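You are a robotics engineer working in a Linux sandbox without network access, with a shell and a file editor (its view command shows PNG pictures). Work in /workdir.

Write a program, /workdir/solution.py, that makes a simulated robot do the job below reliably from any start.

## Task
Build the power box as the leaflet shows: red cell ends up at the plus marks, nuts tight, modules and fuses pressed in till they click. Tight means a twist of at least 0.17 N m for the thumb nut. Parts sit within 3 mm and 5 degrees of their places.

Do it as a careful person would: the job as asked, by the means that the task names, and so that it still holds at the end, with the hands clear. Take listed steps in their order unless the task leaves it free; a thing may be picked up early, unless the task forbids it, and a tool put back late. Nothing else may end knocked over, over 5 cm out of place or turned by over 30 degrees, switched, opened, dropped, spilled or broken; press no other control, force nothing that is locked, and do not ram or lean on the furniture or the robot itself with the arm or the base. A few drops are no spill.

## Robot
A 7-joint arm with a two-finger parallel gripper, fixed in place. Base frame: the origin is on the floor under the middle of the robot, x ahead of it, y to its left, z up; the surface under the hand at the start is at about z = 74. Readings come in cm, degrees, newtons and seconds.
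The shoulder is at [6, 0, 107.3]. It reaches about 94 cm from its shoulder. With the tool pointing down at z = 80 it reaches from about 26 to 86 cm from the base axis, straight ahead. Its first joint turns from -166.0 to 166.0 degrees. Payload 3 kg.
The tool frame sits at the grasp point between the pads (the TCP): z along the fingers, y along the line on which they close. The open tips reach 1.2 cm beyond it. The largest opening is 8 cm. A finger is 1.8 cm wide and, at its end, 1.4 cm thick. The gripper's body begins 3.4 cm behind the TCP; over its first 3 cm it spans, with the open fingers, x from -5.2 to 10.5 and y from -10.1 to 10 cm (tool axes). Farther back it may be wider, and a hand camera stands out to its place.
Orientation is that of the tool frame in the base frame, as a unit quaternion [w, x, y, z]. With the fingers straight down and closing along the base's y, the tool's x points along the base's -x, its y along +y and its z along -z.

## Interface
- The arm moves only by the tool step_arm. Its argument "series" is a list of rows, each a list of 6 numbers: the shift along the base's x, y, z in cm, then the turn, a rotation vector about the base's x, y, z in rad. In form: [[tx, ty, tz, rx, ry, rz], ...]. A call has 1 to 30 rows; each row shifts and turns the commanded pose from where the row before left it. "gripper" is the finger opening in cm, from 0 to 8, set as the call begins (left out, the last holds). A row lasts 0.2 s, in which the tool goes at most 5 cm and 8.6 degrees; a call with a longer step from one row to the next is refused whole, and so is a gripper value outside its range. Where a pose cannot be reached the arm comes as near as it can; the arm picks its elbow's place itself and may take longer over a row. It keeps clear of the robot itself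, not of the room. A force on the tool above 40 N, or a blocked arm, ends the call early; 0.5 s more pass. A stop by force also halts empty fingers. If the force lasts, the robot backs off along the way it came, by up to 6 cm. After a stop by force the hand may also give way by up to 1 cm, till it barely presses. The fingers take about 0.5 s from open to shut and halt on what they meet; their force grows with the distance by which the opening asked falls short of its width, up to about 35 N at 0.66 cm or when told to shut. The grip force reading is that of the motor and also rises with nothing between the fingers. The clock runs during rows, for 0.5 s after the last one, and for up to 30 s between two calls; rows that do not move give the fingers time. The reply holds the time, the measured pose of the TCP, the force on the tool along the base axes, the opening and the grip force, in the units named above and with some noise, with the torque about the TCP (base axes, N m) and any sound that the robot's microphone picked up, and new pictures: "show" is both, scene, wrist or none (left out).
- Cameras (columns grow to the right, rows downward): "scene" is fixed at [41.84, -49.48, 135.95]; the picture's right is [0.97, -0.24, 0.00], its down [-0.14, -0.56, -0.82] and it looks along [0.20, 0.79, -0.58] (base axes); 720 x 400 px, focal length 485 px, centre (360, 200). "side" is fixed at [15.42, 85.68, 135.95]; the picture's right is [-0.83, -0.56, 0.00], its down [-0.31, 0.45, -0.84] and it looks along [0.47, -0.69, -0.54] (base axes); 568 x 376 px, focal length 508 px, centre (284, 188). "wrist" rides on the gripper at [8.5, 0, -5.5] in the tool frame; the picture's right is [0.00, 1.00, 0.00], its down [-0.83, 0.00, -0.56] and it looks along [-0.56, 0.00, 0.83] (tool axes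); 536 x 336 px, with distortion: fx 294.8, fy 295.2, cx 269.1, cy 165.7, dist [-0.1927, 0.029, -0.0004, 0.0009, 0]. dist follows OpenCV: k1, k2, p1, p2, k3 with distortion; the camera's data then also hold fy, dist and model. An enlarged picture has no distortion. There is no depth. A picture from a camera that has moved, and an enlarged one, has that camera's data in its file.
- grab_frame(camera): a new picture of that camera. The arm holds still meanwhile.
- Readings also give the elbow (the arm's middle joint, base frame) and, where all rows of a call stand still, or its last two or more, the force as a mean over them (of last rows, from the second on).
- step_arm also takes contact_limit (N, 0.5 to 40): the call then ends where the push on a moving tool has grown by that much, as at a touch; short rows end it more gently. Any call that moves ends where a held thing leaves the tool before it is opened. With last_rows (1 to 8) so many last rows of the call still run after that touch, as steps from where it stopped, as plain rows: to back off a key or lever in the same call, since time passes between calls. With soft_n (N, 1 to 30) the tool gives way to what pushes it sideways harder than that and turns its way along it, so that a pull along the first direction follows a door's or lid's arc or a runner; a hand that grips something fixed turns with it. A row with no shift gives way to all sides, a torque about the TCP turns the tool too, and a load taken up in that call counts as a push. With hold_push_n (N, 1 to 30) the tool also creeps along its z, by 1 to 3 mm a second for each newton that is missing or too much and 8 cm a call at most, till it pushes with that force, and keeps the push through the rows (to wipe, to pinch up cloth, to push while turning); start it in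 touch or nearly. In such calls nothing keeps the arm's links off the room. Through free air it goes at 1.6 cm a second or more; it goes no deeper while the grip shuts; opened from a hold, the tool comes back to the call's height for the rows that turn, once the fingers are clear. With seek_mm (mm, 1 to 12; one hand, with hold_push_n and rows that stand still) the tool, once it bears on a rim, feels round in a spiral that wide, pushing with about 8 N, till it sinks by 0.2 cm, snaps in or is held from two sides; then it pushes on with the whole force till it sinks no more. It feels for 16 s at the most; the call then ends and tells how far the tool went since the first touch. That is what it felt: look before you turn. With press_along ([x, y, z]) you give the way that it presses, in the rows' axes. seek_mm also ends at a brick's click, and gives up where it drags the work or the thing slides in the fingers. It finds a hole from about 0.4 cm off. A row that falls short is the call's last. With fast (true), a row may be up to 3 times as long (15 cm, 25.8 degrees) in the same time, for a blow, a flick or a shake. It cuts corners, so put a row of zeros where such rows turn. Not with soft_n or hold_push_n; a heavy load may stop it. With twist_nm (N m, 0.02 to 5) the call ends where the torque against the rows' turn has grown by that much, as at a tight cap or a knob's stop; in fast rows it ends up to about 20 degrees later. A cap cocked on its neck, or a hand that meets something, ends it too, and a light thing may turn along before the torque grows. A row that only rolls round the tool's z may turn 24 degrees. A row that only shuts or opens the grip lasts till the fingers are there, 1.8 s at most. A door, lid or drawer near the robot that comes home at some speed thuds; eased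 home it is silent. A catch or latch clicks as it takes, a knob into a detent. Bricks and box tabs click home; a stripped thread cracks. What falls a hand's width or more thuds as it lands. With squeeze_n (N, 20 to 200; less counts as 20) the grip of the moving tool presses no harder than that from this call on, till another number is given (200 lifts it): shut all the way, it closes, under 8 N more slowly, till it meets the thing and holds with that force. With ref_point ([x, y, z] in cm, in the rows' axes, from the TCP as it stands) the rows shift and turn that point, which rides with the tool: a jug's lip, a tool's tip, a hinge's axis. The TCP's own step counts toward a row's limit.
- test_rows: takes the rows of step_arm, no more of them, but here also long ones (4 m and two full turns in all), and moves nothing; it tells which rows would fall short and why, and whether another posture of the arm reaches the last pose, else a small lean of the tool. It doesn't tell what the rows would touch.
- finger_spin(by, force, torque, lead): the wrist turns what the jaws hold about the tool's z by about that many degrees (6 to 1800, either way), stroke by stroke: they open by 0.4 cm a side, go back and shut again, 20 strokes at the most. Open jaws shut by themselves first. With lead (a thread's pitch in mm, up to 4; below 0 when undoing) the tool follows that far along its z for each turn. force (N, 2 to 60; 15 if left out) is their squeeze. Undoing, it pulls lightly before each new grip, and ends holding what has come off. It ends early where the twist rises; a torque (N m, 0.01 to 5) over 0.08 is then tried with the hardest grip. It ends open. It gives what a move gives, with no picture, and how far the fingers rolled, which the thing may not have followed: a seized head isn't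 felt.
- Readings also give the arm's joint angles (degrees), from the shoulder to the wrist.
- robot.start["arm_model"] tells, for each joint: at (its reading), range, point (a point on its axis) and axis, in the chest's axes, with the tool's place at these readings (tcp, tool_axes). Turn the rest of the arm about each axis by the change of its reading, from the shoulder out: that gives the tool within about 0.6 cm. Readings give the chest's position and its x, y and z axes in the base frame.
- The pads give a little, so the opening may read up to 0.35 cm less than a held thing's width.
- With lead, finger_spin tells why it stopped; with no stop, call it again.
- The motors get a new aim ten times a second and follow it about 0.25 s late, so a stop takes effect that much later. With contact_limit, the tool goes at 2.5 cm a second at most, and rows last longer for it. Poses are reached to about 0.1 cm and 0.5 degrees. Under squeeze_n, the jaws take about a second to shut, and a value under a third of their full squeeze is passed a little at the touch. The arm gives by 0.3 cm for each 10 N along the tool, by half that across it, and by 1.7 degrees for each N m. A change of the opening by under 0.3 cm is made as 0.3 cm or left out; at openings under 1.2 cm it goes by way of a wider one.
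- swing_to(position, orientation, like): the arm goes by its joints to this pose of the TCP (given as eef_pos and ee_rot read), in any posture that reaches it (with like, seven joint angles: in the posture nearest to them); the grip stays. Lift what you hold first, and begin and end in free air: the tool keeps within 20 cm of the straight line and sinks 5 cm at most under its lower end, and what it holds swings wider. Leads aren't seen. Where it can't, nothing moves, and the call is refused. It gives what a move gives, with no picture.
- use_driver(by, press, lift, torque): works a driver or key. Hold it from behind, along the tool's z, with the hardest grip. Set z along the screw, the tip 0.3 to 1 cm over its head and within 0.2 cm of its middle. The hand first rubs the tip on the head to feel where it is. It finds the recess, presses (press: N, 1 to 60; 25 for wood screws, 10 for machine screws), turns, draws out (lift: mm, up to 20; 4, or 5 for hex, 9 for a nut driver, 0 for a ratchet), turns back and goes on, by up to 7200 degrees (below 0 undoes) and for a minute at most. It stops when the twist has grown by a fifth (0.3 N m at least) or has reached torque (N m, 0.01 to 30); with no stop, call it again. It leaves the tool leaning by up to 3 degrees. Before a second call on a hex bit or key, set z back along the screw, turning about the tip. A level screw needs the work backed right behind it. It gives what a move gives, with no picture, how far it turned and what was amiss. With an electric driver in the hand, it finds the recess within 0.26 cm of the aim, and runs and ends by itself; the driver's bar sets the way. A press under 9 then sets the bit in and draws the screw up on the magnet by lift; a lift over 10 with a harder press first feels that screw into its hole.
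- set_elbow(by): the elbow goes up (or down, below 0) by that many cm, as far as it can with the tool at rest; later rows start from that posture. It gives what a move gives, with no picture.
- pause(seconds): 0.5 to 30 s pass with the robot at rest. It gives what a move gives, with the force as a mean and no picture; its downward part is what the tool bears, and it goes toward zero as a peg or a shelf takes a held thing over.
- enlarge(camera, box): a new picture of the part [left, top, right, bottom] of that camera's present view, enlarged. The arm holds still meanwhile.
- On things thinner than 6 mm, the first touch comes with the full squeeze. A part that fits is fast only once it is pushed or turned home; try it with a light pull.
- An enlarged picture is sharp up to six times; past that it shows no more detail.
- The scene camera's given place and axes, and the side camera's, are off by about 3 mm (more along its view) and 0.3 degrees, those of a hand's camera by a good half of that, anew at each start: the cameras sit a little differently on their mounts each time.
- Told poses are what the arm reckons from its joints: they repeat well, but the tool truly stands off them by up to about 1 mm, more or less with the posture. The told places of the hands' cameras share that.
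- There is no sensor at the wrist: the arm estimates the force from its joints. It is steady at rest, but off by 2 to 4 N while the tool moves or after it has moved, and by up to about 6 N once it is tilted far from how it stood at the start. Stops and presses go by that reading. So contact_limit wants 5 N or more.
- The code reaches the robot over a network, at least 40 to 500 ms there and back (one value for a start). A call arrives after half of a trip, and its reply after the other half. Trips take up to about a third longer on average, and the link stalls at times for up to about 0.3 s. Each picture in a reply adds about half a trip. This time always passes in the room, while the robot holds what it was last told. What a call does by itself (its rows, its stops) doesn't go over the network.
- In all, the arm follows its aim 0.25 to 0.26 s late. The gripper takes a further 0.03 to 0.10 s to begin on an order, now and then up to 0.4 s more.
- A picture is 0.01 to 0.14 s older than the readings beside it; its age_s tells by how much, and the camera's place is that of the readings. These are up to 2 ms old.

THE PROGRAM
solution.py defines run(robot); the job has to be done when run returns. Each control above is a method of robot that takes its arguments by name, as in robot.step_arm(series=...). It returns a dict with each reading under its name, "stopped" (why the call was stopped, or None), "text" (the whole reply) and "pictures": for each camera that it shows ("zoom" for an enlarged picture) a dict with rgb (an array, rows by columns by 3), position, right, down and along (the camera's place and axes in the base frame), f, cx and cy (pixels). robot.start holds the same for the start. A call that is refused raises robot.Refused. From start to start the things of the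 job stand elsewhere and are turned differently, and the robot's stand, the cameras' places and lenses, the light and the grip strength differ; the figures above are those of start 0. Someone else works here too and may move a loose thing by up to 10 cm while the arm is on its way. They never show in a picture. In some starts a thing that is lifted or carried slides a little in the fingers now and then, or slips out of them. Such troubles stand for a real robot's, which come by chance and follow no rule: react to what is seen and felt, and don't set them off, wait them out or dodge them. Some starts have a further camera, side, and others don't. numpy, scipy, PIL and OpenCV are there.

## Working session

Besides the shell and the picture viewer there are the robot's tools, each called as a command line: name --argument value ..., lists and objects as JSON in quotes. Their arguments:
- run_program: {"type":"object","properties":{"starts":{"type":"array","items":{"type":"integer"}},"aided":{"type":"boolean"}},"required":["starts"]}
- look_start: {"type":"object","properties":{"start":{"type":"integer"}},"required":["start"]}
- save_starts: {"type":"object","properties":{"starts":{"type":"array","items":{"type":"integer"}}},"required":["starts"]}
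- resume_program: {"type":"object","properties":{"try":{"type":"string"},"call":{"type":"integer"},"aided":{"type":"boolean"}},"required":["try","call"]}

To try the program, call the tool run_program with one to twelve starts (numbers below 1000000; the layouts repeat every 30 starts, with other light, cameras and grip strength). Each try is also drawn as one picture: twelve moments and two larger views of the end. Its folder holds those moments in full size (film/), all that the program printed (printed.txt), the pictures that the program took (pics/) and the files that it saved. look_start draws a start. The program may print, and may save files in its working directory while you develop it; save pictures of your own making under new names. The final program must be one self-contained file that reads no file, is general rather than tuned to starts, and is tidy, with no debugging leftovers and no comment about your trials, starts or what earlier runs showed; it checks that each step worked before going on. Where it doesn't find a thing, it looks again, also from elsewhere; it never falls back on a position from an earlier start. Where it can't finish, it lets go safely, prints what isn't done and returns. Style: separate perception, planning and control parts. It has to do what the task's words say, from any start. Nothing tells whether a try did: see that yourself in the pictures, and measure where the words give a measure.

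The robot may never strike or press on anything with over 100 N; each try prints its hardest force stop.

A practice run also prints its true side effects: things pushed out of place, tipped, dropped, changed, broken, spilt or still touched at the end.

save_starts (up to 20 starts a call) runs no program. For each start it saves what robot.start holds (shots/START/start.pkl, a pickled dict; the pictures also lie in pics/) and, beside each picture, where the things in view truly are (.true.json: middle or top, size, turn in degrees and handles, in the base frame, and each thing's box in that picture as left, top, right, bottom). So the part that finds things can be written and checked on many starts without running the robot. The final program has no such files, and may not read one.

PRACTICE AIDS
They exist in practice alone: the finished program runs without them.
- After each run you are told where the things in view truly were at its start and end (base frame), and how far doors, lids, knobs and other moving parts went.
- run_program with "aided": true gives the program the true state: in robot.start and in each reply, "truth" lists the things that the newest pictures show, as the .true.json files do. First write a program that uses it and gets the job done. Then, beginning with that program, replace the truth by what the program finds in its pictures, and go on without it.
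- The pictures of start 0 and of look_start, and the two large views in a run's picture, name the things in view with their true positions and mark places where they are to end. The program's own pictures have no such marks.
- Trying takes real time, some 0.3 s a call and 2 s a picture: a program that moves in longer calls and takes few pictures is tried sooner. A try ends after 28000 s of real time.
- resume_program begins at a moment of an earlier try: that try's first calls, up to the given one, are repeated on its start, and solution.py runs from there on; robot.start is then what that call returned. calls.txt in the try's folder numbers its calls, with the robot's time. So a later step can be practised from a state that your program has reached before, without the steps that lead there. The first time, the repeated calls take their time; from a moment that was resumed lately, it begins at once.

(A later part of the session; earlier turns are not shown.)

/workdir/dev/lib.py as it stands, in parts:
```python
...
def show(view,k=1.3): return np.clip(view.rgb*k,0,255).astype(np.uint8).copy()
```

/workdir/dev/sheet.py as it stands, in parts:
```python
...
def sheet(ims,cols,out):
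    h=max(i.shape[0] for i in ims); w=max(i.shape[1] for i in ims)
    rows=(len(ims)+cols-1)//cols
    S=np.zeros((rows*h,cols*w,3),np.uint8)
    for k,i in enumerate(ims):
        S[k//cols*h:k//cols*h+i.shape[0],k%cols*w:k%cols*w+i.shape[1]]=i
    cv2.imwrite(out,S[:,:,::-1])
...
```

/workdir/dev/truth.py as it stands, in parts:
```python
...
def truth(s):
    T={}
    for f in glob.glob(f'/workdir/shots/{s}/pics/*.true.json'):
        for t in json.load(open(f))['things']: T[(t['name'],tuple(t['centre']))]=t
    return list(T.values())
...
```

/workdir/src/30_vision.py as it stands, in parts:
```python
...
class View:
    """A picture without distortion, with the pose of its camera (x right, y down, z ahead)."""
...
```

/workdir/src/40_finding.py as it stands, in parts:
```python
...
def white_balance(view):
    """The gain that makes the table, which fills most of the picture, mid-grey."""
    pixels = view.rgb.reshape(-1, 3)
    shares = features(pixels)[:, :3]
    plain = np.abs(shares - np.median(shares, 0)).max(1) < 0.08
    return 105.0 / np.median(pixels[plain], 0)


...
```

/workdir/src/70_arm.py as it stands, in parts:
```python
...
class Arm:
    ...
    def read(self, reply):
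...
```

```bash
cd /workdir && cat src/30_vision.py src/40_finding.py src/50_kinematics.py src/70_arm.py dev/lib.py dev/build.sh dev/truth.py dev/x_survey.py
```

```text
# ======================================================================================
# Perception: pictures, and fitting models to their edges
# ======================================================================================

def features(rgb):
    """Colour shares, which shading leaves alone, and the logarithm of the brightness."""
    total = rgb.sum(-1, keepdims=True) + 24.0
    return np.concatenate([3.0 * (rgb + 8.0) / total, np.log(total)], -1).astype(np.float32)


def colour_steps():
    """For each pair of colours, the weights that read their difference in features as 1."""
    table = np.full((len(COLOURS), len(COLOURS), 4), np.nan, np.float32)
    for (i, (a, _)), (j, (b, _)) in itertools.product(enumerate(COLOURS.values()), repeat=2):
        if a and b:
            change = features(np.array(a, float)) - features(np.array(b, float))
            if np.linalg.norm(change) > 0.2:
                weights = change * (1, 1, 1, 0.15 if np.linalg.norm(change[:3]) > 0.45 else 1)
                table[i, j] = weights / (weights @ change)
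    return table


COLOUR_STEPS = colour_steps()


class View:
    """A picture without distortion, with the pose of its camera (x right, y down, z ahead)."""

    def __init__(self, picture, gain=(1.0, 1.0, 1.0), mounting=np.eye(4)):
        axes = np.c_[picture["right"], picture["down"], picture["along"]]
        self.told = pose(picture["position"], Rotation.from_matrix(axes).as_matrix())
        self.camera = self.told @ mounting
        self.f, self.centre = picture["f"], np.array([picture["cx"], picture["cy"]]) - 0.5
        self.rgb = np.asarray(picture["rgb"], np.float32) * np.float32(gain)
        self.size = np.array(self.rgb.shape[1::-1])
        self.features = features(cv2.GaussianBlur(self.rgb, (0, 0), 0.8))

    @property
    def origin(self):
        return self.camera[:3, 3]

    def project(self, points):
        local = (np.asarray(points, float) - self.origin) @ self.camera[:3, :3]
        return self.f * local[..., :2] / np.maximum(local[..., 2:], 0.5) + self.centre

    def rays(self, pixels):
        flat = (np.asarray(pixels, float) - self.centre) / self.f
        return np.concatenate([flat, np.ones_like(flat[..., :1])], -1) @ self.camera[:3, :3].T

    def on_level(self, pixels, z):
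        rays = self.rays(pixels)
        return self.origin + rays * ((z - self.origin[2]) / np.minimum(rays[..., 2:], -1e-3))

    def scale(self, point):
        """Pixels to the cm at a point."""
        return self.f / max((point - self.origin) @ self.camera[:3, 2], 1.0)

    def shows(self, pixels, border=0.0):
        return ((pixels >= border) & (pixels <= self.size - 1 - border)).all(-1)


def sample(image, pixels):
    return cv2.remap(image, pixels[..., 0].astype(np.float32), pixels[..., 1].astype(np.float32),
                     cv2.INTER_LINEAR, borderMode=cv2.BORDER_REPLICATE)


def trace(view, pixels, bodies):
    """The solid that each pixel shows among (solids, pose) pairs, or None for the table."""
    rays = view.rays(pixels)
    depth, hit = np.full(len(pixels), np.inf), np.full(len(pixels), -1)
    every = []
    for solids, where in bodies:
        origin, local = apply(inverse(where), view.origin), rays @ where[:3, :3]
        for solid in solids:
            outline = view.project(apply(where, solid.vertices))
            near = np.flatnonzero(((pixels >= outline.min(0)) & (pixels <= outline.max(0))).all(1))
            if len(near):
                entry = solid.entry(origin, local[near])
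                nearer = entry < depth[near]
                depth[near[nearer]], hit[near[nearer]] = entry[nearer], len(every)
            every.append(solid)
    return hit, every


def expected_edges(view, solids, where, others, spacing=5.0):
    """Points on a model's visible colour edges, their outward normals and the change of colour."""
    owner, ends, share, normals = [], [], [], []
    for index, solid in enumerate(solids):
        flat = view.project(apply(where, solid.vertices))
        ring = cv2.convexHull(flat.astype(np.float32), returnPoints=False).ravel()
        following = np.roll(ring, -1)
        sides = flat[following] - flat[ring]
        lengths = np.linalg.norm(sides, axis=1) + 1e-9
        total = np.cumsum(lengths)
        along = np.arange(spacing / 2, total[-1], max(spacing, total[-1] / 200))
        side = np.searchsorted(total, along)
        owner.append(np.full(len(side), index))
        ends.append(np.c_[ring[side], following[side]])
        share.append(1 - (total[side] - along) / lengths[side])
        normals.append(sides[side][:, ::-1] * (1, -1) / lengths[side, None])
    points = np.vstack([s.vertices[e[:, 0]] * (1 - t[:, None]) + s.vertices[e[:, 1]] * t[:, None]
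                        for s, e, t in zip(solids, ends, share)])
    owner, normals = np.concatenate(owner), np.vstack(normals)
    pixels = view.project(apply(where, points))
    probes = np.vstack([pixels + normals * step for step in (-0.7, -2.5, 0.7, 3.0)])
    hit, every = trace(view, probes, [(solids, where)] + list(others))
    colours = np.array([COLOUR_NAMES.index(s.colour) for s in every] + [COLOUR_NAMES.index("table")])
    inner, deep, outer, wide = colours[hit].reshape(4, -1)
    keep = ((hit[:len(owner)] == owner) & (inner == deep) & (outer == wide) & view.shows(pixels, 4)
            & np.isfinite(COLOUR_STEPS[inner, outer, 0]))
    source = np.c_[owner, np.vstack(ends), np.concatenate(share)]
    return points[keep], normals[keep], COLOUR_STEPS[inner, outer][keep], source[keep]


def locate_edges(view, pixels, normals, changes, reach):
    """Where the expected change of colour lies along each normal, and whether it was found."""
    steps = np.arange(-np.ceil(reach) - 4, np.ceil(reach) + 5)
    lines = pixels[:, None] + normals[:, None] * steps[None, :, None]
    aside = normals[:, None, ::-1] * (1.2, -1.2)
    profile = sum(sample(view.features, lines + k * aside) for k in (-1, 0, 1)) / 3
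    level = np.einsum("nkc,nc->nk", profile, changes)
    rise = (level[:, :-4] - level[:, 4:])[:, 2:-2] * view.shows(lines[:, 4:-4], 2)
    peak = (rise >= np.roll(rise, 1, 1)) & (rise >= np.roll(rise, -1, 1))
    weight = np.minimum(rise, 0.9) * peak * np.exp(-0.5 * (steps[4:-4] / (0.9 * reach)) ** 2)
    best, rows = weight.argmax(1), np.arange(len(pixels))
    fine = np.arange(-2.75, 3.0, 0.5)
    lines = pixels[:, None] + normals[:, None] * (steps[4:-4][best, None] + fine)[..., None]
    colour = sum(sample(view.rgb, lines + k * aside) for k in (-1, 0, 1)) / 3
    inner, outer = colour[:, :2].mean(1), colour[:, -2:].mean(1)
    contrast = inner - outer
    share = np.einsum("nkc,nc->nk", colour - outer[:, None], contrast) / ((contrast ** 2).sum(1, keepdims=True) + 1e-6)
    offset = steps[4:-4][best] - 3.0 + 0.5 * np.clip(share, -0.1, 1.1).sum(1)
    return offset, (rise[rows, best] > 0.22) & (weight[rows, best] > 0)


class Edges:
    """A model's edge points together with the places where a picture shows them."""

    def __init__(self, view, solids, where, others, reach):
        points, normals, changes, source = expected_edges(view, solids, where, others)
        self.view, self.expected = view, len(points)
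        found, offset = np.zeros(0, bool), np.zeros(0)
        pixels = view.project(apply(where, points))
        if self.expected:
            offset, found = locate_edges(view, pixels, normals, changes, reach)
        self.points, self.normals, self.source = points[found], normals[found], source[found]
        self.seen = (pixels + normals * offset[:, None])[found]

    def misfit(self, where):
        return ((self.view.project(apply(where, self.points)) - self.seen) * self.normals).sum(1)

    def support(self, where, within):
        return np.sum(np.abs(self.misfit(where)) < within) / max(self.expected, 12)


def robust_solve(misfit, start, spread, tolerance, rounds=6):
    """Least squares that discounts outliers; 'spread' is each unknown's prior spread about zero."""
    x = np.array(start, float)
    for _ in range(rounds):
        r = misfit(x)
        slopes = np.stack([(misfit(x + 1e-4 * e) - r) / 1e-4 for e in np.eye(len(x))], 1)
        weights = min(1.0, 60.0 / max(len(r), 1)) / (1 + (r / tolerance) ** 2) ** 2 / max(tolerance, 0.7) ** 2
        normal = slopes.T @ (slopes * weights[:, None]) + np.diag(1 / spread ** 2)
        x -= np.linalg.solve(normal, slopes.T @ (weights * r) + x / spread ** 2)
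    return x


def fit(view, solids, guess, freedom, others=(), reach=0.4, axes=np.eye(3)):
    """Moves a model onto its edges. 'freedom' holds the prior spreads along and about 'axes'.

    Returns the pose and the share of the expected edges that the picture bears out.
    """
    spread = np.r_[freedom[:3], np.radians(freedom[3:])]

    def moved(x):
        return nudged(guess, np.r_[axes @ x[:3], axes @ x[3:]])

    x, scale = np.zeros(6), view.scale(guess[:3, 3])
    for pixels in np.geomspace(max(reach * scale, 3.0), 3.0, 4):
        edges = Edges(view, solids, moved(x), others, pixels)
        x = robust_solve(lambda v: edges.misfit(moved(v)), x, spread, max(0.45 * pixels, 1.0), 4)
    return moved(x), edges.support(moved(x), max(1.3, 0.03 * scale))


# ======================================================================================
# Perception: finding things by their colours and outlines
# ======================================================================================

def white_balance(view):
    """The gain that makes the table, which fills most of the picture, mid-grey."""
    pixels = view.rgb.reshape(-1, 3)
    shares = features(pixels)[:, :3]
    plain = np.abs(shares - np.median(shares, 0)).max(1) < 0.08
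    return 105.0 / np.median(pixels[plain], 0)


def colour_families(view):
    """Each pixel's index in FAMILIES."""
    rgb = cv2.GaussianBlur(view.rgb, (0, 0), 0.7)
    hue, _, value = cv2.split(cv2.cvtColor(rgb, cv2.COLOR_RGB2HSV))
    vivid = value - rgb.min(2) > 0.2 * value + 9.0
    grey = np.where(vivid, 0.0, rgb.mean(2)).astype(np.float32)
    small = cv2.resize(grey, None, fx=0.125, fy=0.125, interpolation=cv2.INTER_AREA)
    reach = int(np.clip(view.scale(view.on_level(view.size / 2, view.origin[2] - 1)) * 0 + 13, 5, 31))
    table = cv2.morphologyEx(small, cv2.MORPH_CLOSE, np.ones((reach, reach), np.uint8))
    table = cv2.resize(cv2.blur(table, (5, 5)), tuple(view.size))
    families = np.where(grey < 0.56 * table, FAMILIES.index("dark"), 0).astype(np.uint8)
    limits = [11, 32, 70, 175, 290]
    names = ["red", "orange", "yellow", "green", "blue", "red"]
    families[vivid] = np.array([FAMILIES.index(n) for n in names], np.uint8)[np.digitize(hue[vivid], limits)]
    return families


# ======================================================================================
# Planning: the arm's joints
# ======================================================================================

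DOWNWARD = pose(rotation=np.diag([-1.0, 1.0, -1.0]))


def aimed(yaw, pitch=0.0):
    """The tool pointing down, turned by yaw; a positive pitch lowers the camera's side."""
    return turn(Z, yaw) @ turn(Y, -pitch) @ DOWNWARD


class Kinematics:
    """Predicts the joint angles with which the arm holds a pose or follows a path."""

    def __init__(self, model, chest):
        self.home = np.array(model["at"], float)
        self.low, self.high = np.array(model["range"], float).T
        self.points = np.array(model["point"], float) + chest
        self.axes = np.array([unit(a) for a in model["axis"]])
        self.cross = np.array([np.cross(np.eye(3), a) for a in self.axes])
        self.squared = self.cross @ self.cross
        self.tool = pose(np.add(model["tcp"], chest), Rotation.from_matrix(np.array(model["tool_axes"]).T).as_matrix())

    def chain(self, joints):
        """The tool's pose, and a point on each joint's axis and that axis."""
        angles = np.radians(joints - self.home)[:, None, None]
        turns = np.eye(3) + np.sin(angles) * self.cross + (1 - np.cos(angles)) * self.squared
        rotation, offset, points, axes = np.eye(3), np.zeros(3), np.empty((7, 3)), np.empty((7, 3))
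        for i in range(7):
            points[i], axes[i] = rotation @ self.points[i] + offset, rotation @ self.axes[i]
            rotation = rotation @ turns[i]
            offset = points[i] - rotation @ self.points[i]
        return pose(offset, rotation) @ self.tool, points, axes

    def margin(self, joints):
        """Degrees to the nearest joint limit; a nearly straight elbow counts as one."""
        return min((joints - self.low).min(), (self.high - joints).min(), joints[3] - 30.0)

    def solve(self, goal, joints, rounds=6, relax=False):
        """Joint angles for a pose by the least change; with relax the elbow seeks an easy place."""
        for left in range(rounds, 0, -1):
            tool, points, axes = self.chain(joints)
            error = difference(tool, goal) * (0.01, 0.01, 0.01, 0.3, 0.3, 0.3)
            size = np.linalg.norm(error)
            if size < 3e-4 and not (relax and left > rounds / 3):
                return joints
            slopes = np.vstack([0.01 * np.cross(axes, tool[:3, 3] - points).T, 0.3 * axes.T])
            solver = slopes.T @ np.linalg.inv(slopes @ slopes.T + 1e-4 * np.eye(6))
            step = np.degrees(solver @ error) * min(1.0, 0.12 / max(size, 1e-9))
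            if relax and left > rounds / 3:
                pull = np.clip(self.low + 35 - joints, 0, None) - np.clip(joints - self.high + 35, 0, None)
                pull[2] -= 0.5 * joints[2]
                pull[4] -= 0.1 * joints[4]
                step += np.clip(pull - solver @ (slopes @ pull), -10, 10)
            joints = np.clip(joints + np.clip(step, -25, 25), self.low, self.high)
        return None

    def posture(self, goal):
        """An easy posture for a pose, clear of the joint limits, or None."""
        wrist = goal[:3, 3] - 21.0 * goal[:3, 2]
        level = turn(np.cross(goal[:3, 2], -Z) + 1e-9 * X, angle_between(goal[:3, 2], -Z)) @ goal
        roll = heading(wrist) - heading(-level[:3, 0])
        middle = (self.low[6] + self.high[6]) / 2
        seed = np.array([heading(wrist), 15.0, 0.0, 115.0, 0.0, 50.0, middle + wrapped(roll - middle)])
        joints = self.solve(goal, np.clip(seed, self.low, self.high), 24, relax=True)
        return joints if joints is not None and self.margin(joints) > 6.0 else None

    def follow(self, path, joints):
        """The joint angles along a path of poses, or None where the arm would not get through."""
        track = []
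        for goal in path:
            before, joints = joints, self.solve(goal, joints)
            if joints is None or self.margin(joints) < min(3.0, self.margin(before)) or np.abs(joints - before).max() > 35:
                return None
            track.append(joints)
        return track

    def wrist_balls(self, joints):
        """Balls (centre, radius) that cover the wrist and the forearm."""
        tool, points, axes = self.chain(joints)
        wrist, forearm, side = points[5], axes[4], axes[5]
        return [(tool[:3, 3] - 21.5 * tool[:3, 2], 6.2), (wrist - 1.0 * side, 6.0), (wrist + 6.5 * side, 6.5),
                (wrist - 10 * forearm + 7 * side, 6.5), (wrist - 20 * forearm + 3 * side, 8.0)]


# ======================================================================================
# Control: the arm, the gripper and the wrist camera
# ======================================================================================

STILL = [0.0] * 6


class Arm:
    """Drives the robot and keeps its latest readings. Moves start from the measured pose."""

    def __init__(self, robot):
        self.robot = robot
        self.kinematics = Kinematics(robot.start["arm_model"], np.array(robot.start["chest position"]))
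        self.gain, self.mounting = np.ones(3), np.eye(4)
        self.frame = np.array(robot.start["pictures"]["wrist"]["rgb"].shape[1::-1])
        self.lens = robot.start["pictures"]["wrist"]
        self.heard = []
        self.read(robot.start)

    def read(self, reply):
        w, x, y, z = reply["ee_rot"]
        self.tool = pose(reply["eef_pos"], Rotation.from_quat([x, y, z, w]).as_matrix())
        self.joints = np.array(reply["joint angles"], float)
        self.gap, self.force = reply["finger_gap"], np.array(reply["ft_force"], float)
        self.stopped, self.text = reply["stopped"], reply["text"]
        self.heard += [line for line in self.text.splitlines() if line.startswith("sound")]
        return reply

    def steps(self, rows, **options):
        """Runs rows of shifts and turns; says whether they all ran."""
        for first in range(0, len(rows), 30):
            self.read(self.robot.step_arm(series=[[float(v) for v in row] for row in rows[first:first + 30]], **options))
            if self.stopped:
                return False
        return True

    def follow(self, path, **options):
        """Goes through poses that lie at most a row apart."""
        poses = [self.tool] + list(path)
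        return self.steps([difference(a, b) for a, b in zip(poses, poses[1:])], **options)

    def move(self, goal, length=4.0, **options):
        return self.follow(between(self.tool, goal, length, 7.5), **options)

    def settle(self, goal, tolerance=0.03):
        """Makes small corrections till the measured pose is the goal."""
        for _ in range(4):
            far, wide = apart(self.tool, goal)
            if (far < tolerance and wide < 0.3) or not self.move(goal):
                break

    def swing(self, goal, joints):
        x, y, z, w = Rotation.from_matrix(goal[:3, :3]).as_quat()
        try:
            self.read(self.robot.swing_to(position=goal[:3, 3].tolist(), orientation=[w, x, y, z], like=joints.tolist()))
        except self.robot.Refused:
            return False
        return not self.stopped

    def grip(self, opening):
        self.steps([STILL] * (2 + int(abs(opening - self.gap) > 1.5)), gripper=float(np.clip(opening, 0.0, 8.0)))

    def lens_pixels(self, points):
        """Where points fall in the wrist camera's own, distorted picture."""
        local = apply(inverse(self.tool @ MOUNT @ self.mounting), points)
        flat = np.clip(local[:, :2] / np.maximum(local[:, 2:], 0.5), -1.3, 1.3)
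        squared = (flat ** 2).sum(1, keepdims=True)
        k1, k2 = self.lens["dist"][:2]
        return self.lens["f"] * flat * (1 + k1 * squared + k2 * squared ** 2) + (self.lens["cx"], self.lens["cy"])

    def picture(self, centre, width):
        """An enlarged wrist picture, 'width' pixels of the camera's own wide."""
        size = np.clip(width, self.frame[0] / 6, self.frame[0]) * self.frame / self.frame[0]
        low = np.clip(np.asarray(centre) - size / 2, 0, self.frame - size)
        reply = self.robot.enlarge(camera="wrist", box=[int(v) for v in np.r_[low, low + size]])
        return View(reply["pictures"]["zoom"], self.gain, self.mounting)

    def picture_of(self, points):
        """The most enlarged wrist picture that holds these points."""
        pixels = np.clip(self.lens_pixels(np.asarray(points, float)), 0, self.frame)
        low, high = pixels.min(0), pixels.max(0)
        return self.picture((low + high) / 2, ((high - low + 6) * self.frame[0] / self.frame).max())

import glob,sys,pickle,time
sys.path.insert(0,'/workdir/dev')
for f in sorted(glob.glob('/workdir/src/*.py')): exec(compile(open(f).read(),f,'exec'))
from sheet import sheet
PAL=np.array([(128,128,128),(0,0,0),(255,0,0),(255,128,0),(255,255,0),(0,200,0),(0,80,255),(255,255,255)],np.uint8)
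def overlay(im,view,solids,where,col=(255,0,255),others=()):
    p,_,_,_=expected_edges(view,solids,where,others,3.0)
    for q in view.project(apply(where,p)): cv2.circle(im,tuple((q*16).round().astype(int)),8,col,-1,cv2.LINE_AA,4)
    return im
def show(view,k=1.3): return np.clip(view.rgb*k,0,255).astype(np.uint8).copy()
#!/bin/bash
# build.sh [extra files]: src/*.py (+ extras) -> solution.py
cd /workdir; cat src/*.py "$@" > solution.py; python3 -c "import ast;ast.parse(open('solution.py').read())"
import json,glob,os
def truth(s):
    T={}
    for f in glob.glob(f'/workdir/shots/{s}/pics/*.true.json'):
        for t in json.load(open(f))['things']: T[(t['name'],tuple(t['centre']))]=t
    return list(T.values())
if __name__=='__main__':
  for s in range(20):
    T=truth(s)
    if not T: continue
    sh={'power box case':'CASE','battery cell':'c','copper link':'l','clamp plate':'P','thumb nut':'n','fuse holder':'H'}
    print(s,'tz',T[0]['foot_top_z'][0],' '.join(f"{sh.get(t['name'],t['name'][:2])}({t['centre'][0]:.0f},{t['centre'][1]:.0f},{t['yaw']:.0f}"+(f",t{t['tilt']}" if t['tilt'] else '')+")" for t in T))
    print('    ',sorted(set((t['name'][:8],tuple(t['size'])) for t in T)) if s in (0,2,19) else '')

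import pickle,time
def run(robot):
    arm=Arm(robot); K=arm.kinematics; out=[]
    raw=robot.enlarge
    def enl(**kw):
        r=raw(**kw); out.append((r['pictures']['zoom'],arm.gap)); return r
    robot.enlarge=enl
    t0=time.time()
    for x,y in ((49,45),(76,45),(76,10),(49,10),(49,-25),(76,-25),(68,10)):
        target=np.array([x,y,74.])
        for pitch in range(-25,30,5):
            R=aimed(0.4*heading(target),pitch)
            ray=unit((R@MOUNT)[:3,:3]@np.array([0,-.14,1]))
            cam=target-ray*(41 if x!=68 else 50)
            goal=pose(cam-R[:3,:3]@MOUNT[:3,3],R[:3,:3])
            q=K.posture(goal)
            if q is not None and K.margin(q)>15: break
        ok=arm.swing(goal,q)
        print(x,y,pitch,goal[:3,3].round(1),ok,np.round(apart(goal,arm.tool),2),np.abs(q-arm.joints).max().round(1))
        arm.picture((268,125),357 if x!=68 else 536)
    print('real',time.time()-t0)
    pickle.dump((out,robot.start['truth']),open('survey.pkl','wb'))
```

View /workdir/start0/pics/000_scene.png

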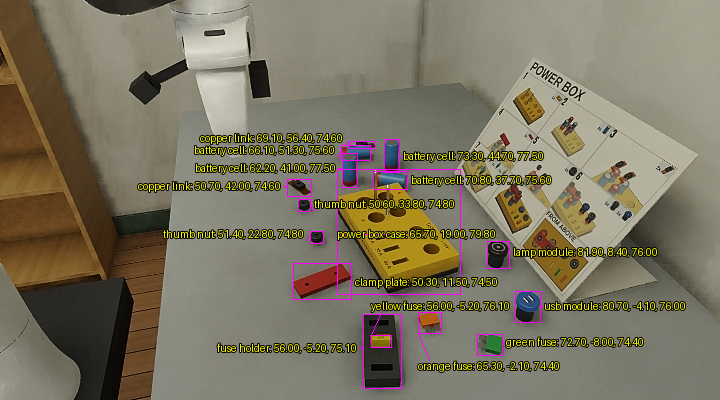

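```bash
cd /workdir && python3 dev/truth.py 2>/dev/null | cut -c1-420; python3 -c "
import sys; sys.path.insert(0,'dev')
from truth import truth
for t in truth(0): print(t)
"; cat dev/sh.py dev/sheet.py dev/t_fam.py
```

```text
0 tz 74.0 CASE(66,19,-82) c(62,41,30,t180) c(71,38,-121,t90) c(66,51,-97,t90) c(73,45,29,t180) l(69,56,90) l(51,42,27) P(50,12,15) n(51,34,94) n(51,23,-38) ye(56,-5,-103) gr(73,-8,147,t90) or(65,-2,-91,t90) us(81,-4,99) la(82,8,-37) H(56,-5,-103)
     [('battery ', (3.2, 3.2, 7.0)), ('clamp pl', (9.6, 3.6, 1.0)), ('copper l', (1.8, 6.6, 1.3)), ('fuse hol', (11.6, 5.0, 2.2)), ('green fu', (0.9, 2.9, 3.4)), ('lamp mod', (3.6, 3.6, 4.0)), ('orange f', (0.9, 2.9, 3.4)), ('power bo', (25.0, 14.0, 11.6)), ('thumb nu', (2.4, 2.4, 1.7)), ('usb modu', (3.6, 3.6, 4.0)), ('yellow f', (0.9, 2.9, 3.4))]
2 tz 74.0 CASE(66,6,-91) c(67,23,10,t180) c(80,22,12,t90) c(75,22,-85) c(60,33,-20,t180) l(47,20,-78) l(74,39,164) P(48,3,-84) n(46,14,-81) n(54,10,79) ye(55,-16,19,t90) gr(56,-33,144,t90) or(70,-15,-6,t90) us(72,-24,159) la(80,-12,166)
     [('battery ', (3.2, 3.2, 7.0)), ('clamp pl', (9.6, 3.6, 1.0)), ('copper l', (1.8, 6.6, 1.3)), ('green fu', (0.9, 2.9, 3.4)), ('lamp mod', (3.6, 3.6, 4.0)), ('orange f', (0.9, 2.9, 3.4)), ('power bo', (25.0, 14.0, 11.6)), ('thumb nu', (2.4, 2.4, 1.7)), ('usb modu', (3.6, 3.6, 4.0)), ('yellow f', (0.9, 2.9, 3.4))]
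4 tz 74.0 CASE(67,15,-88) c(72,32,7,t180) c(82,32,149,t90) c(58,35,20,t90) c(59,44,-3,t180) l(50,27,97) l(79,20,73) P(52,0,8) n(53,8,13) n(51,19,-66) ye(74,-11,162,t90) gr(58,-18,-85,t90) or(71,-3,158,t90) us(83,-11,-123) la(77,-5,175)
     
5 tz 74.0 CASE(67,19,-92) c(69,40,-15,t180) c(82,24,-166,t90) c(50,40,157,t90) c(82,46,-3,t180) l(52,18,-82) l(58,43,-4) P(51,6,11) n(56,32,-93) n(50,30,-95) ye(60,-6,-71) gr(80,-8,131,t90) or(64,3,171,t90) us(72,-16,-59) la(74,2,-154) H(60,-6,-71)
     
6 tz 74.0 CASE(77,9,-96) c(70,32,-5,t180) c(80,30,-97) c(66,38,-96,t90) c(72,26,-10,t180) l(57,0,-55) l(61,31,-15) P(61,11,76) n(57,23,86) n(52,11,53) ye(52,-11,-114,t90) gr(58,-20,92,t90) or(59,-9,168,t90) us(75,-10,115) la(84,-10,134)
     
7 tz 74.0 CASE(69,18,-74) c(65,43,19,t180) c(78,39,-96,t90) c(65,52,-80,t90) c(71,39,29,t180) l(75,47,-143) l(46,34,175) P(48,13,108) n(53,37,-1) n(51,32,90) ye(70,-6,-100) gr(56,-10,-34,t90) or(57,-2,-155,t90) us(79,-11,-1) la(77,-3,-83)
     
8 tz 74.0 CASE(76,8,-90) c(65,17,-23,t180) c(79,27,-113,t90) c(60,37,162,t90) c(70,38,-14,t180) l(62,-1,151) l(53,21,73) P(58,11,-101) n(44,25,-129) n(49,3,42) ye(45,-7,123,t90) gr(80,-11,-178,t90) or(54,-7,-10,t90) us(85,-17,93) la(72,-12,-169) H(63,-14,-90)
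     
10 tz 74.0 CASE(75,11,-92) c(62,27,6,t180) c(83,33,-13,t90) c(67,42,-46,t90) c(68,33,22,t180) l(47,26,-89) l(59,31,-89) P(60,12,-80) n(50,21,-72) n(51,2,-26) ye(56,-12,-56) gr(80,-14,-130,t90) or(76,-7,-64,t90) us(83,-22,-81) la(81,-6,15) H(56,-12,-56)
     
11 tz 74.0 CASE(68,-13,-92) c(67,4,-8,t180) c(79,-3,-92) c(61,8,5,t90) c(75,11,30,t180) l(84,4,107) l(81,17,-16) P(48,-14,-5) n(57,-8,167) n(53,3,-84) ye(55,-38,91,t90) gr(70,-45,-68,t90) or(50,-32,143,t90) us(77,-40,3) la(71,-31,-153)
     
12 tz 74.0 CASE(70,6,-171) c(70,26,-29,t180) c(78,31,-173,t90) c(59,45,-40,t90) c(73,39,-22,t180) l(60,33,58) l(43,18,-93) P(49,-9,-25) n(65,19,176) n(47,-0,-39) ye(73,-19,123,t90) gr(54,-24,139,t90) or(58,-9,69,t90) us(82,-14,-80) la(71,-9,169)
     
13 tz 74.0 CASE(69,18,1) c(58,40,-30,t180) c(68,35,81,t90) c(66,46,161,t90) c(80,42,-23,t180) l(40,36,-172) l(64,55,-151) P(73,-20,-90) n(64,29,-35) n(50,12,-180) ye(75,-7,-67,t90) gr(70,-4,-84,t90) or(71,3,-160,t90) us(89,-10,22) la(78,1,114) H(63,-4,-90)
     
16 tz 74.0 CASE(66,8,-90) c(62,28,5,t180) c(79,21,94,t90) c(62,34,-76) c(72,38,-35,t180) l(51,37,151) l(80,2,138) P(45,26,82) n(48,12,-115) n(49,6,-124) ye(56,-10,99,t90) gr(56,-20,-141,t90) or(50,-6,-74) us(80,-13,-96) la(65,-14,-3)
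     
18 tz 74.0 CASE(77,11,88) c(62,25,6,t180) c(83,30,173,t90) c(70,30,-104) c(69,40,8,t180) l(46,25,110) l(63,8,126) P(46,13,20) n(57,13,-33) n(64,17,77) ye(80,-23,19,t90) gr(65,-21,81,t90) or(64,-6,-116) us(76,-16,-70) la(75,-9,-65) H(62,-10,-116)
     
19 tz 74.0 CASE(67,25,-90) c(71,44,22,t180) c(79,44,24,t90) c(52,51,135,t90) c(66,46,-4,t180) l(46,32,-7) l(81,21,-6) P(53,22,-84) n(51,38,-63) n(53,32,77) ye(70,3,-118,t90) gr(67,-4,-80) or(66,9,-38,t90) us(78,2,16) la(81,10,-43) H(66,0,-80)
     [('battery ', (3.2, 3.2, 7.0)), ('clamp pl', (9.6, 3.6, 1.0)), ('copper l', (1.8, 6.6, 1.3)), ('fuse hol', (11.6, 5.0, 2.2)), ('green fu', (0.9, 2.9, 3.4)), ('lamp mod', (3.6, 3.6, 4.0)), ('orange f', (0.9, 2.9, 3.4)), ('power bo', (25.0, 14.0, 11.6)), ('thumb nu', (2.4, 2.4, 1.7)), ('usb modu', (3.6, 3.6, 4.0)), ('yellow f', (0.9, 2.9, 3.4))]
{'name': 'power box case', 'centre': [65.7, 19.0, 79.8], 'size': [25.0, 14.0, 11.6], 'yaw': -82.0, 'tilt': 0, 'foot_top_z': [74.0, 85.5], 'box': [337, 169, 460, 294]}
{'name': 'battery cell', 'centre': [62.2, 41.0, 77.5], 'size': [3.2, 3.2, 7.0], 'yaw': 30.0, 'tilt': 180, 'foot_top_z': [74.0, 81.0], 'box': [342, 153, 357, 187]}
{'name': 'battery cell', 'centre': [70.8, 37.7, 75.6], 'size': [3.2, 3.2, 7.0], 'yaw': -121.0, 'tilt': 90, 'foot_top_z': [74.0, 77.2], 'box': [373, 171, 407, 189]}
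{'name': 'battery cell', 'centre': [66.1, 51.3, 75.6], 'size': [3.2, 3.2, 7.0], 'yaw': -97.0, 'tilt': 90, 'foot_top_z': [74.0, 77.2], 'box': [341, 145, 370, 160]}
{'name': 'battery cell', 'centre': [73.3, 44.7, 77.5], 'size': [3.2, 3.2, 7.0], 'yaw': 29.0, 'tilt': 180, 'foot_top_z': [74.0, 81.0], 'box': [384, 139, 399, 172]}
{'name': 'copper link', 'centre': [69.1, 56.4, 74.6], 'size': [1.8, 6.6, 1.3], 'yaw': 90.0, 'tilt': 0, 'foot_top_z': [74.0, 75.3], 'box': [349, 141, 375, 148]}
{'name': 'copper link', 'centre': [50.7, 42.0, 74.6], 'size': [1.8, 6.6, 1.3], 'yaw': 27.0, 'tilt': 0, 'foot_top_z': [74.0, 75.3], 'box': [287, 179, 311, 196]}
{'name': 'clamp plate', 'centre': [50.3, 11.5, 74.5], 'size': [9.6, 3.6, 1.0], 'yaw': 15.0, 'tilt': 0, 'foot_top_z': [74.0, 75.0], 'box': [293, 263, 351, 299]}
{'name': 'thumb nut', 'centre': [50.6, 33.8, 74.8], 'size': [2.4, 2.4, 1.7], 'yaw': 94.0, 'tilt': 0, 'foot_top_z': [74.0, 75.7], 'box': [298, 199, 310, 211]}
{'name': 'thumb nut', 'centre': [51.4, 22.8, 74.8], 'size': [2.4, 2.4, 1.7], 'yaw': -38.0, 'tilt': 0, 'foot_top_z': [74.0, 75.7], 'box': [310, 231, 323, 243]}
{'name': 'yellow fuse', 'centre': [56.0, -5.2, 76.1], 'size': [0.9, 2.9, 3.4], 'yaw': -103.0, 'tilt': 0, 'foot_top_z': [74.4, 77.8], 'box': [371, 335, 391, 347]}
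{'name': 'green fuse', 'centre': [72.7, -8.0, 74.4], 'size': [0.9, 2.9, 3.4], 'yaw': 147.0, 'tilt': 90, 'foot_top_z': [74.0, 74.9], 'box': [477, 334, 502, 355]}
{'name': 'orange fuse', 'centre': [65.3, -2.1, 74.4], 'size': [0.9, 2.9, 3.4], 'yaw': -91.0, 'tilt': 90, 'foot_top_z': [74.0, 74.9], 'box': [418, 312, 441, 333]}
{'name': 'usb module', 'centre': [80.7, -4.1, 76.0], 'size': [3.6, 3.6, 4.0], 'yaw': 99.0, 'tilt': 0, 'foot_top_z': [74.0, 78.0], 'box': [515, 291, 540, 322]}
{'name': 'lamp module', 'centre': [81.9, 8.4, 76.0], 'size': [3.6, 3.6, 4.0], 'yaw': -37.0, 'tilt': 0, 'foot_top_z': [74.0, 78.0], 'box': [487, 241, 509, 268]}
{'name': 'fuse holder', 'centre': [56.0, -5.2, 75.1], 'size': [11.6, 5.0, 2.2], 'yaw': -103.0, 'tilt': 0, 'foot_top_z': [74.0, 76.2], 'box': [363, 314, 401, 388]}
import sys,cv2,numpy as np
# usage: sh.py out cols scale files...
out,cols,sc=sys.argv[1],int(sys.argv[2]),float(sys.argv[3])
ims=[]
for f in sys.argv[4:]:
    i=cv2.imread(f); i=cv2.resize(i,None,fx=sc,fy=sc,interpolation=cv2.INTER_CUBIC if sc>1 else cv2.INTER_AREA)
    cv2.putText(i,f.split('/')[-1][:-4],(3,14),0,0.5,(0,255,255),1); ims.append(i)
h=max(i.shape[0] for i in ims); w=max(i.shape[1] for i in ims)
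rows=(len(ims)+cols-1)//cols
S=np.zeros((rows*h,cols*w,3),np.uint8)
for k,i in enumerate(ims): S[k//cols*h:k//cols*h+i.shape[0],k%cols*w:k%cols*w+i.shape[1]]=i
cv2.imwrite(out,S)
import pickle,sys,cv2,numpy as np
def sheet(ims,cols,out):
    h=max(i.shape[0] for i in ims); w=max(i.shape[1] for i in ims)
    rows=(len(ims)+cols-1)//cols
    S=np.zeros((rows*h,cols*w,3),np.uint8)
    for k,i in enumerate(ims):
        S[k//cols*h:k//cols*h+i.shape[0],k%cols*w:k%cols*w+i.shape[1]]=i
    cv2.imwrite(out,S[:,:,::-1])
if __name__=='__main__':
    ims=[]
    for s in range(int(sys.argv[1]),int(sys.argv[2])):
        d=pickle.load(open(f'shots/{s}/start.pkl','rb'))
        im=d['pictures']['scene']['rgb'].copy()
        cv2.putText(im,str(s)+(' side' if 'side' in d['pictures'] else ''),(5,25),0,0.8,(255,255,0),2)
        ims.append(im)
        print(s,d['eef_pos'],{c:(np.round(p['position']).tolist(),p['f'],p['rgb'].shape) for c,p in d['pictures'].items()})
    sheet(ims,2,sys.argv[3])
exec(open('/workdir/dev/lib.py').read())
ims=[]
for s,ks in ((18,(2,3)),(6,(5,)),(13,(6,)),(3,(4,)),(8,(1,))):
    out,_=pickle.load(open(f'/workdir/runs/010_start{s}/survey.pkl','rb'))
    g=white_balance(View(out[3][0])); print(s,g,[white_balance(View(o[0])).round(2).tolist() for o in out[:3]])
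    for k in ks:
        v=View(out[k][0],g); ims+= [show(v),PAL[colour_families(v)]]
sheet(ims[0::2][:3]+ims[1::2][:3]+ims[0::2][3:]+ims[1::2][3:],3,'/workdir/view/a.png')
```

```bash
cd /workdir && cat > /tmp/a.py <<'E'
exec(open('/workdir/dev/lib.py').read())
ims=[]
for s in (6,12,3):
    out,T=pickle.load(open(f'/workdir/runs/010_start{s}/survey.pkl','rb'))
    print(s,[t['name'] for t in T if 'hold' in t['name']])
    g=white_balance(View(out[3][0]))
    for k in (4,5,6): ims.append(show(View(out[k][0],g)))
sheet(ims,3,'/workdir/view/a.png')
E
python3 /tmp/a.py
```

```text
6 []
12 []
3 []
```

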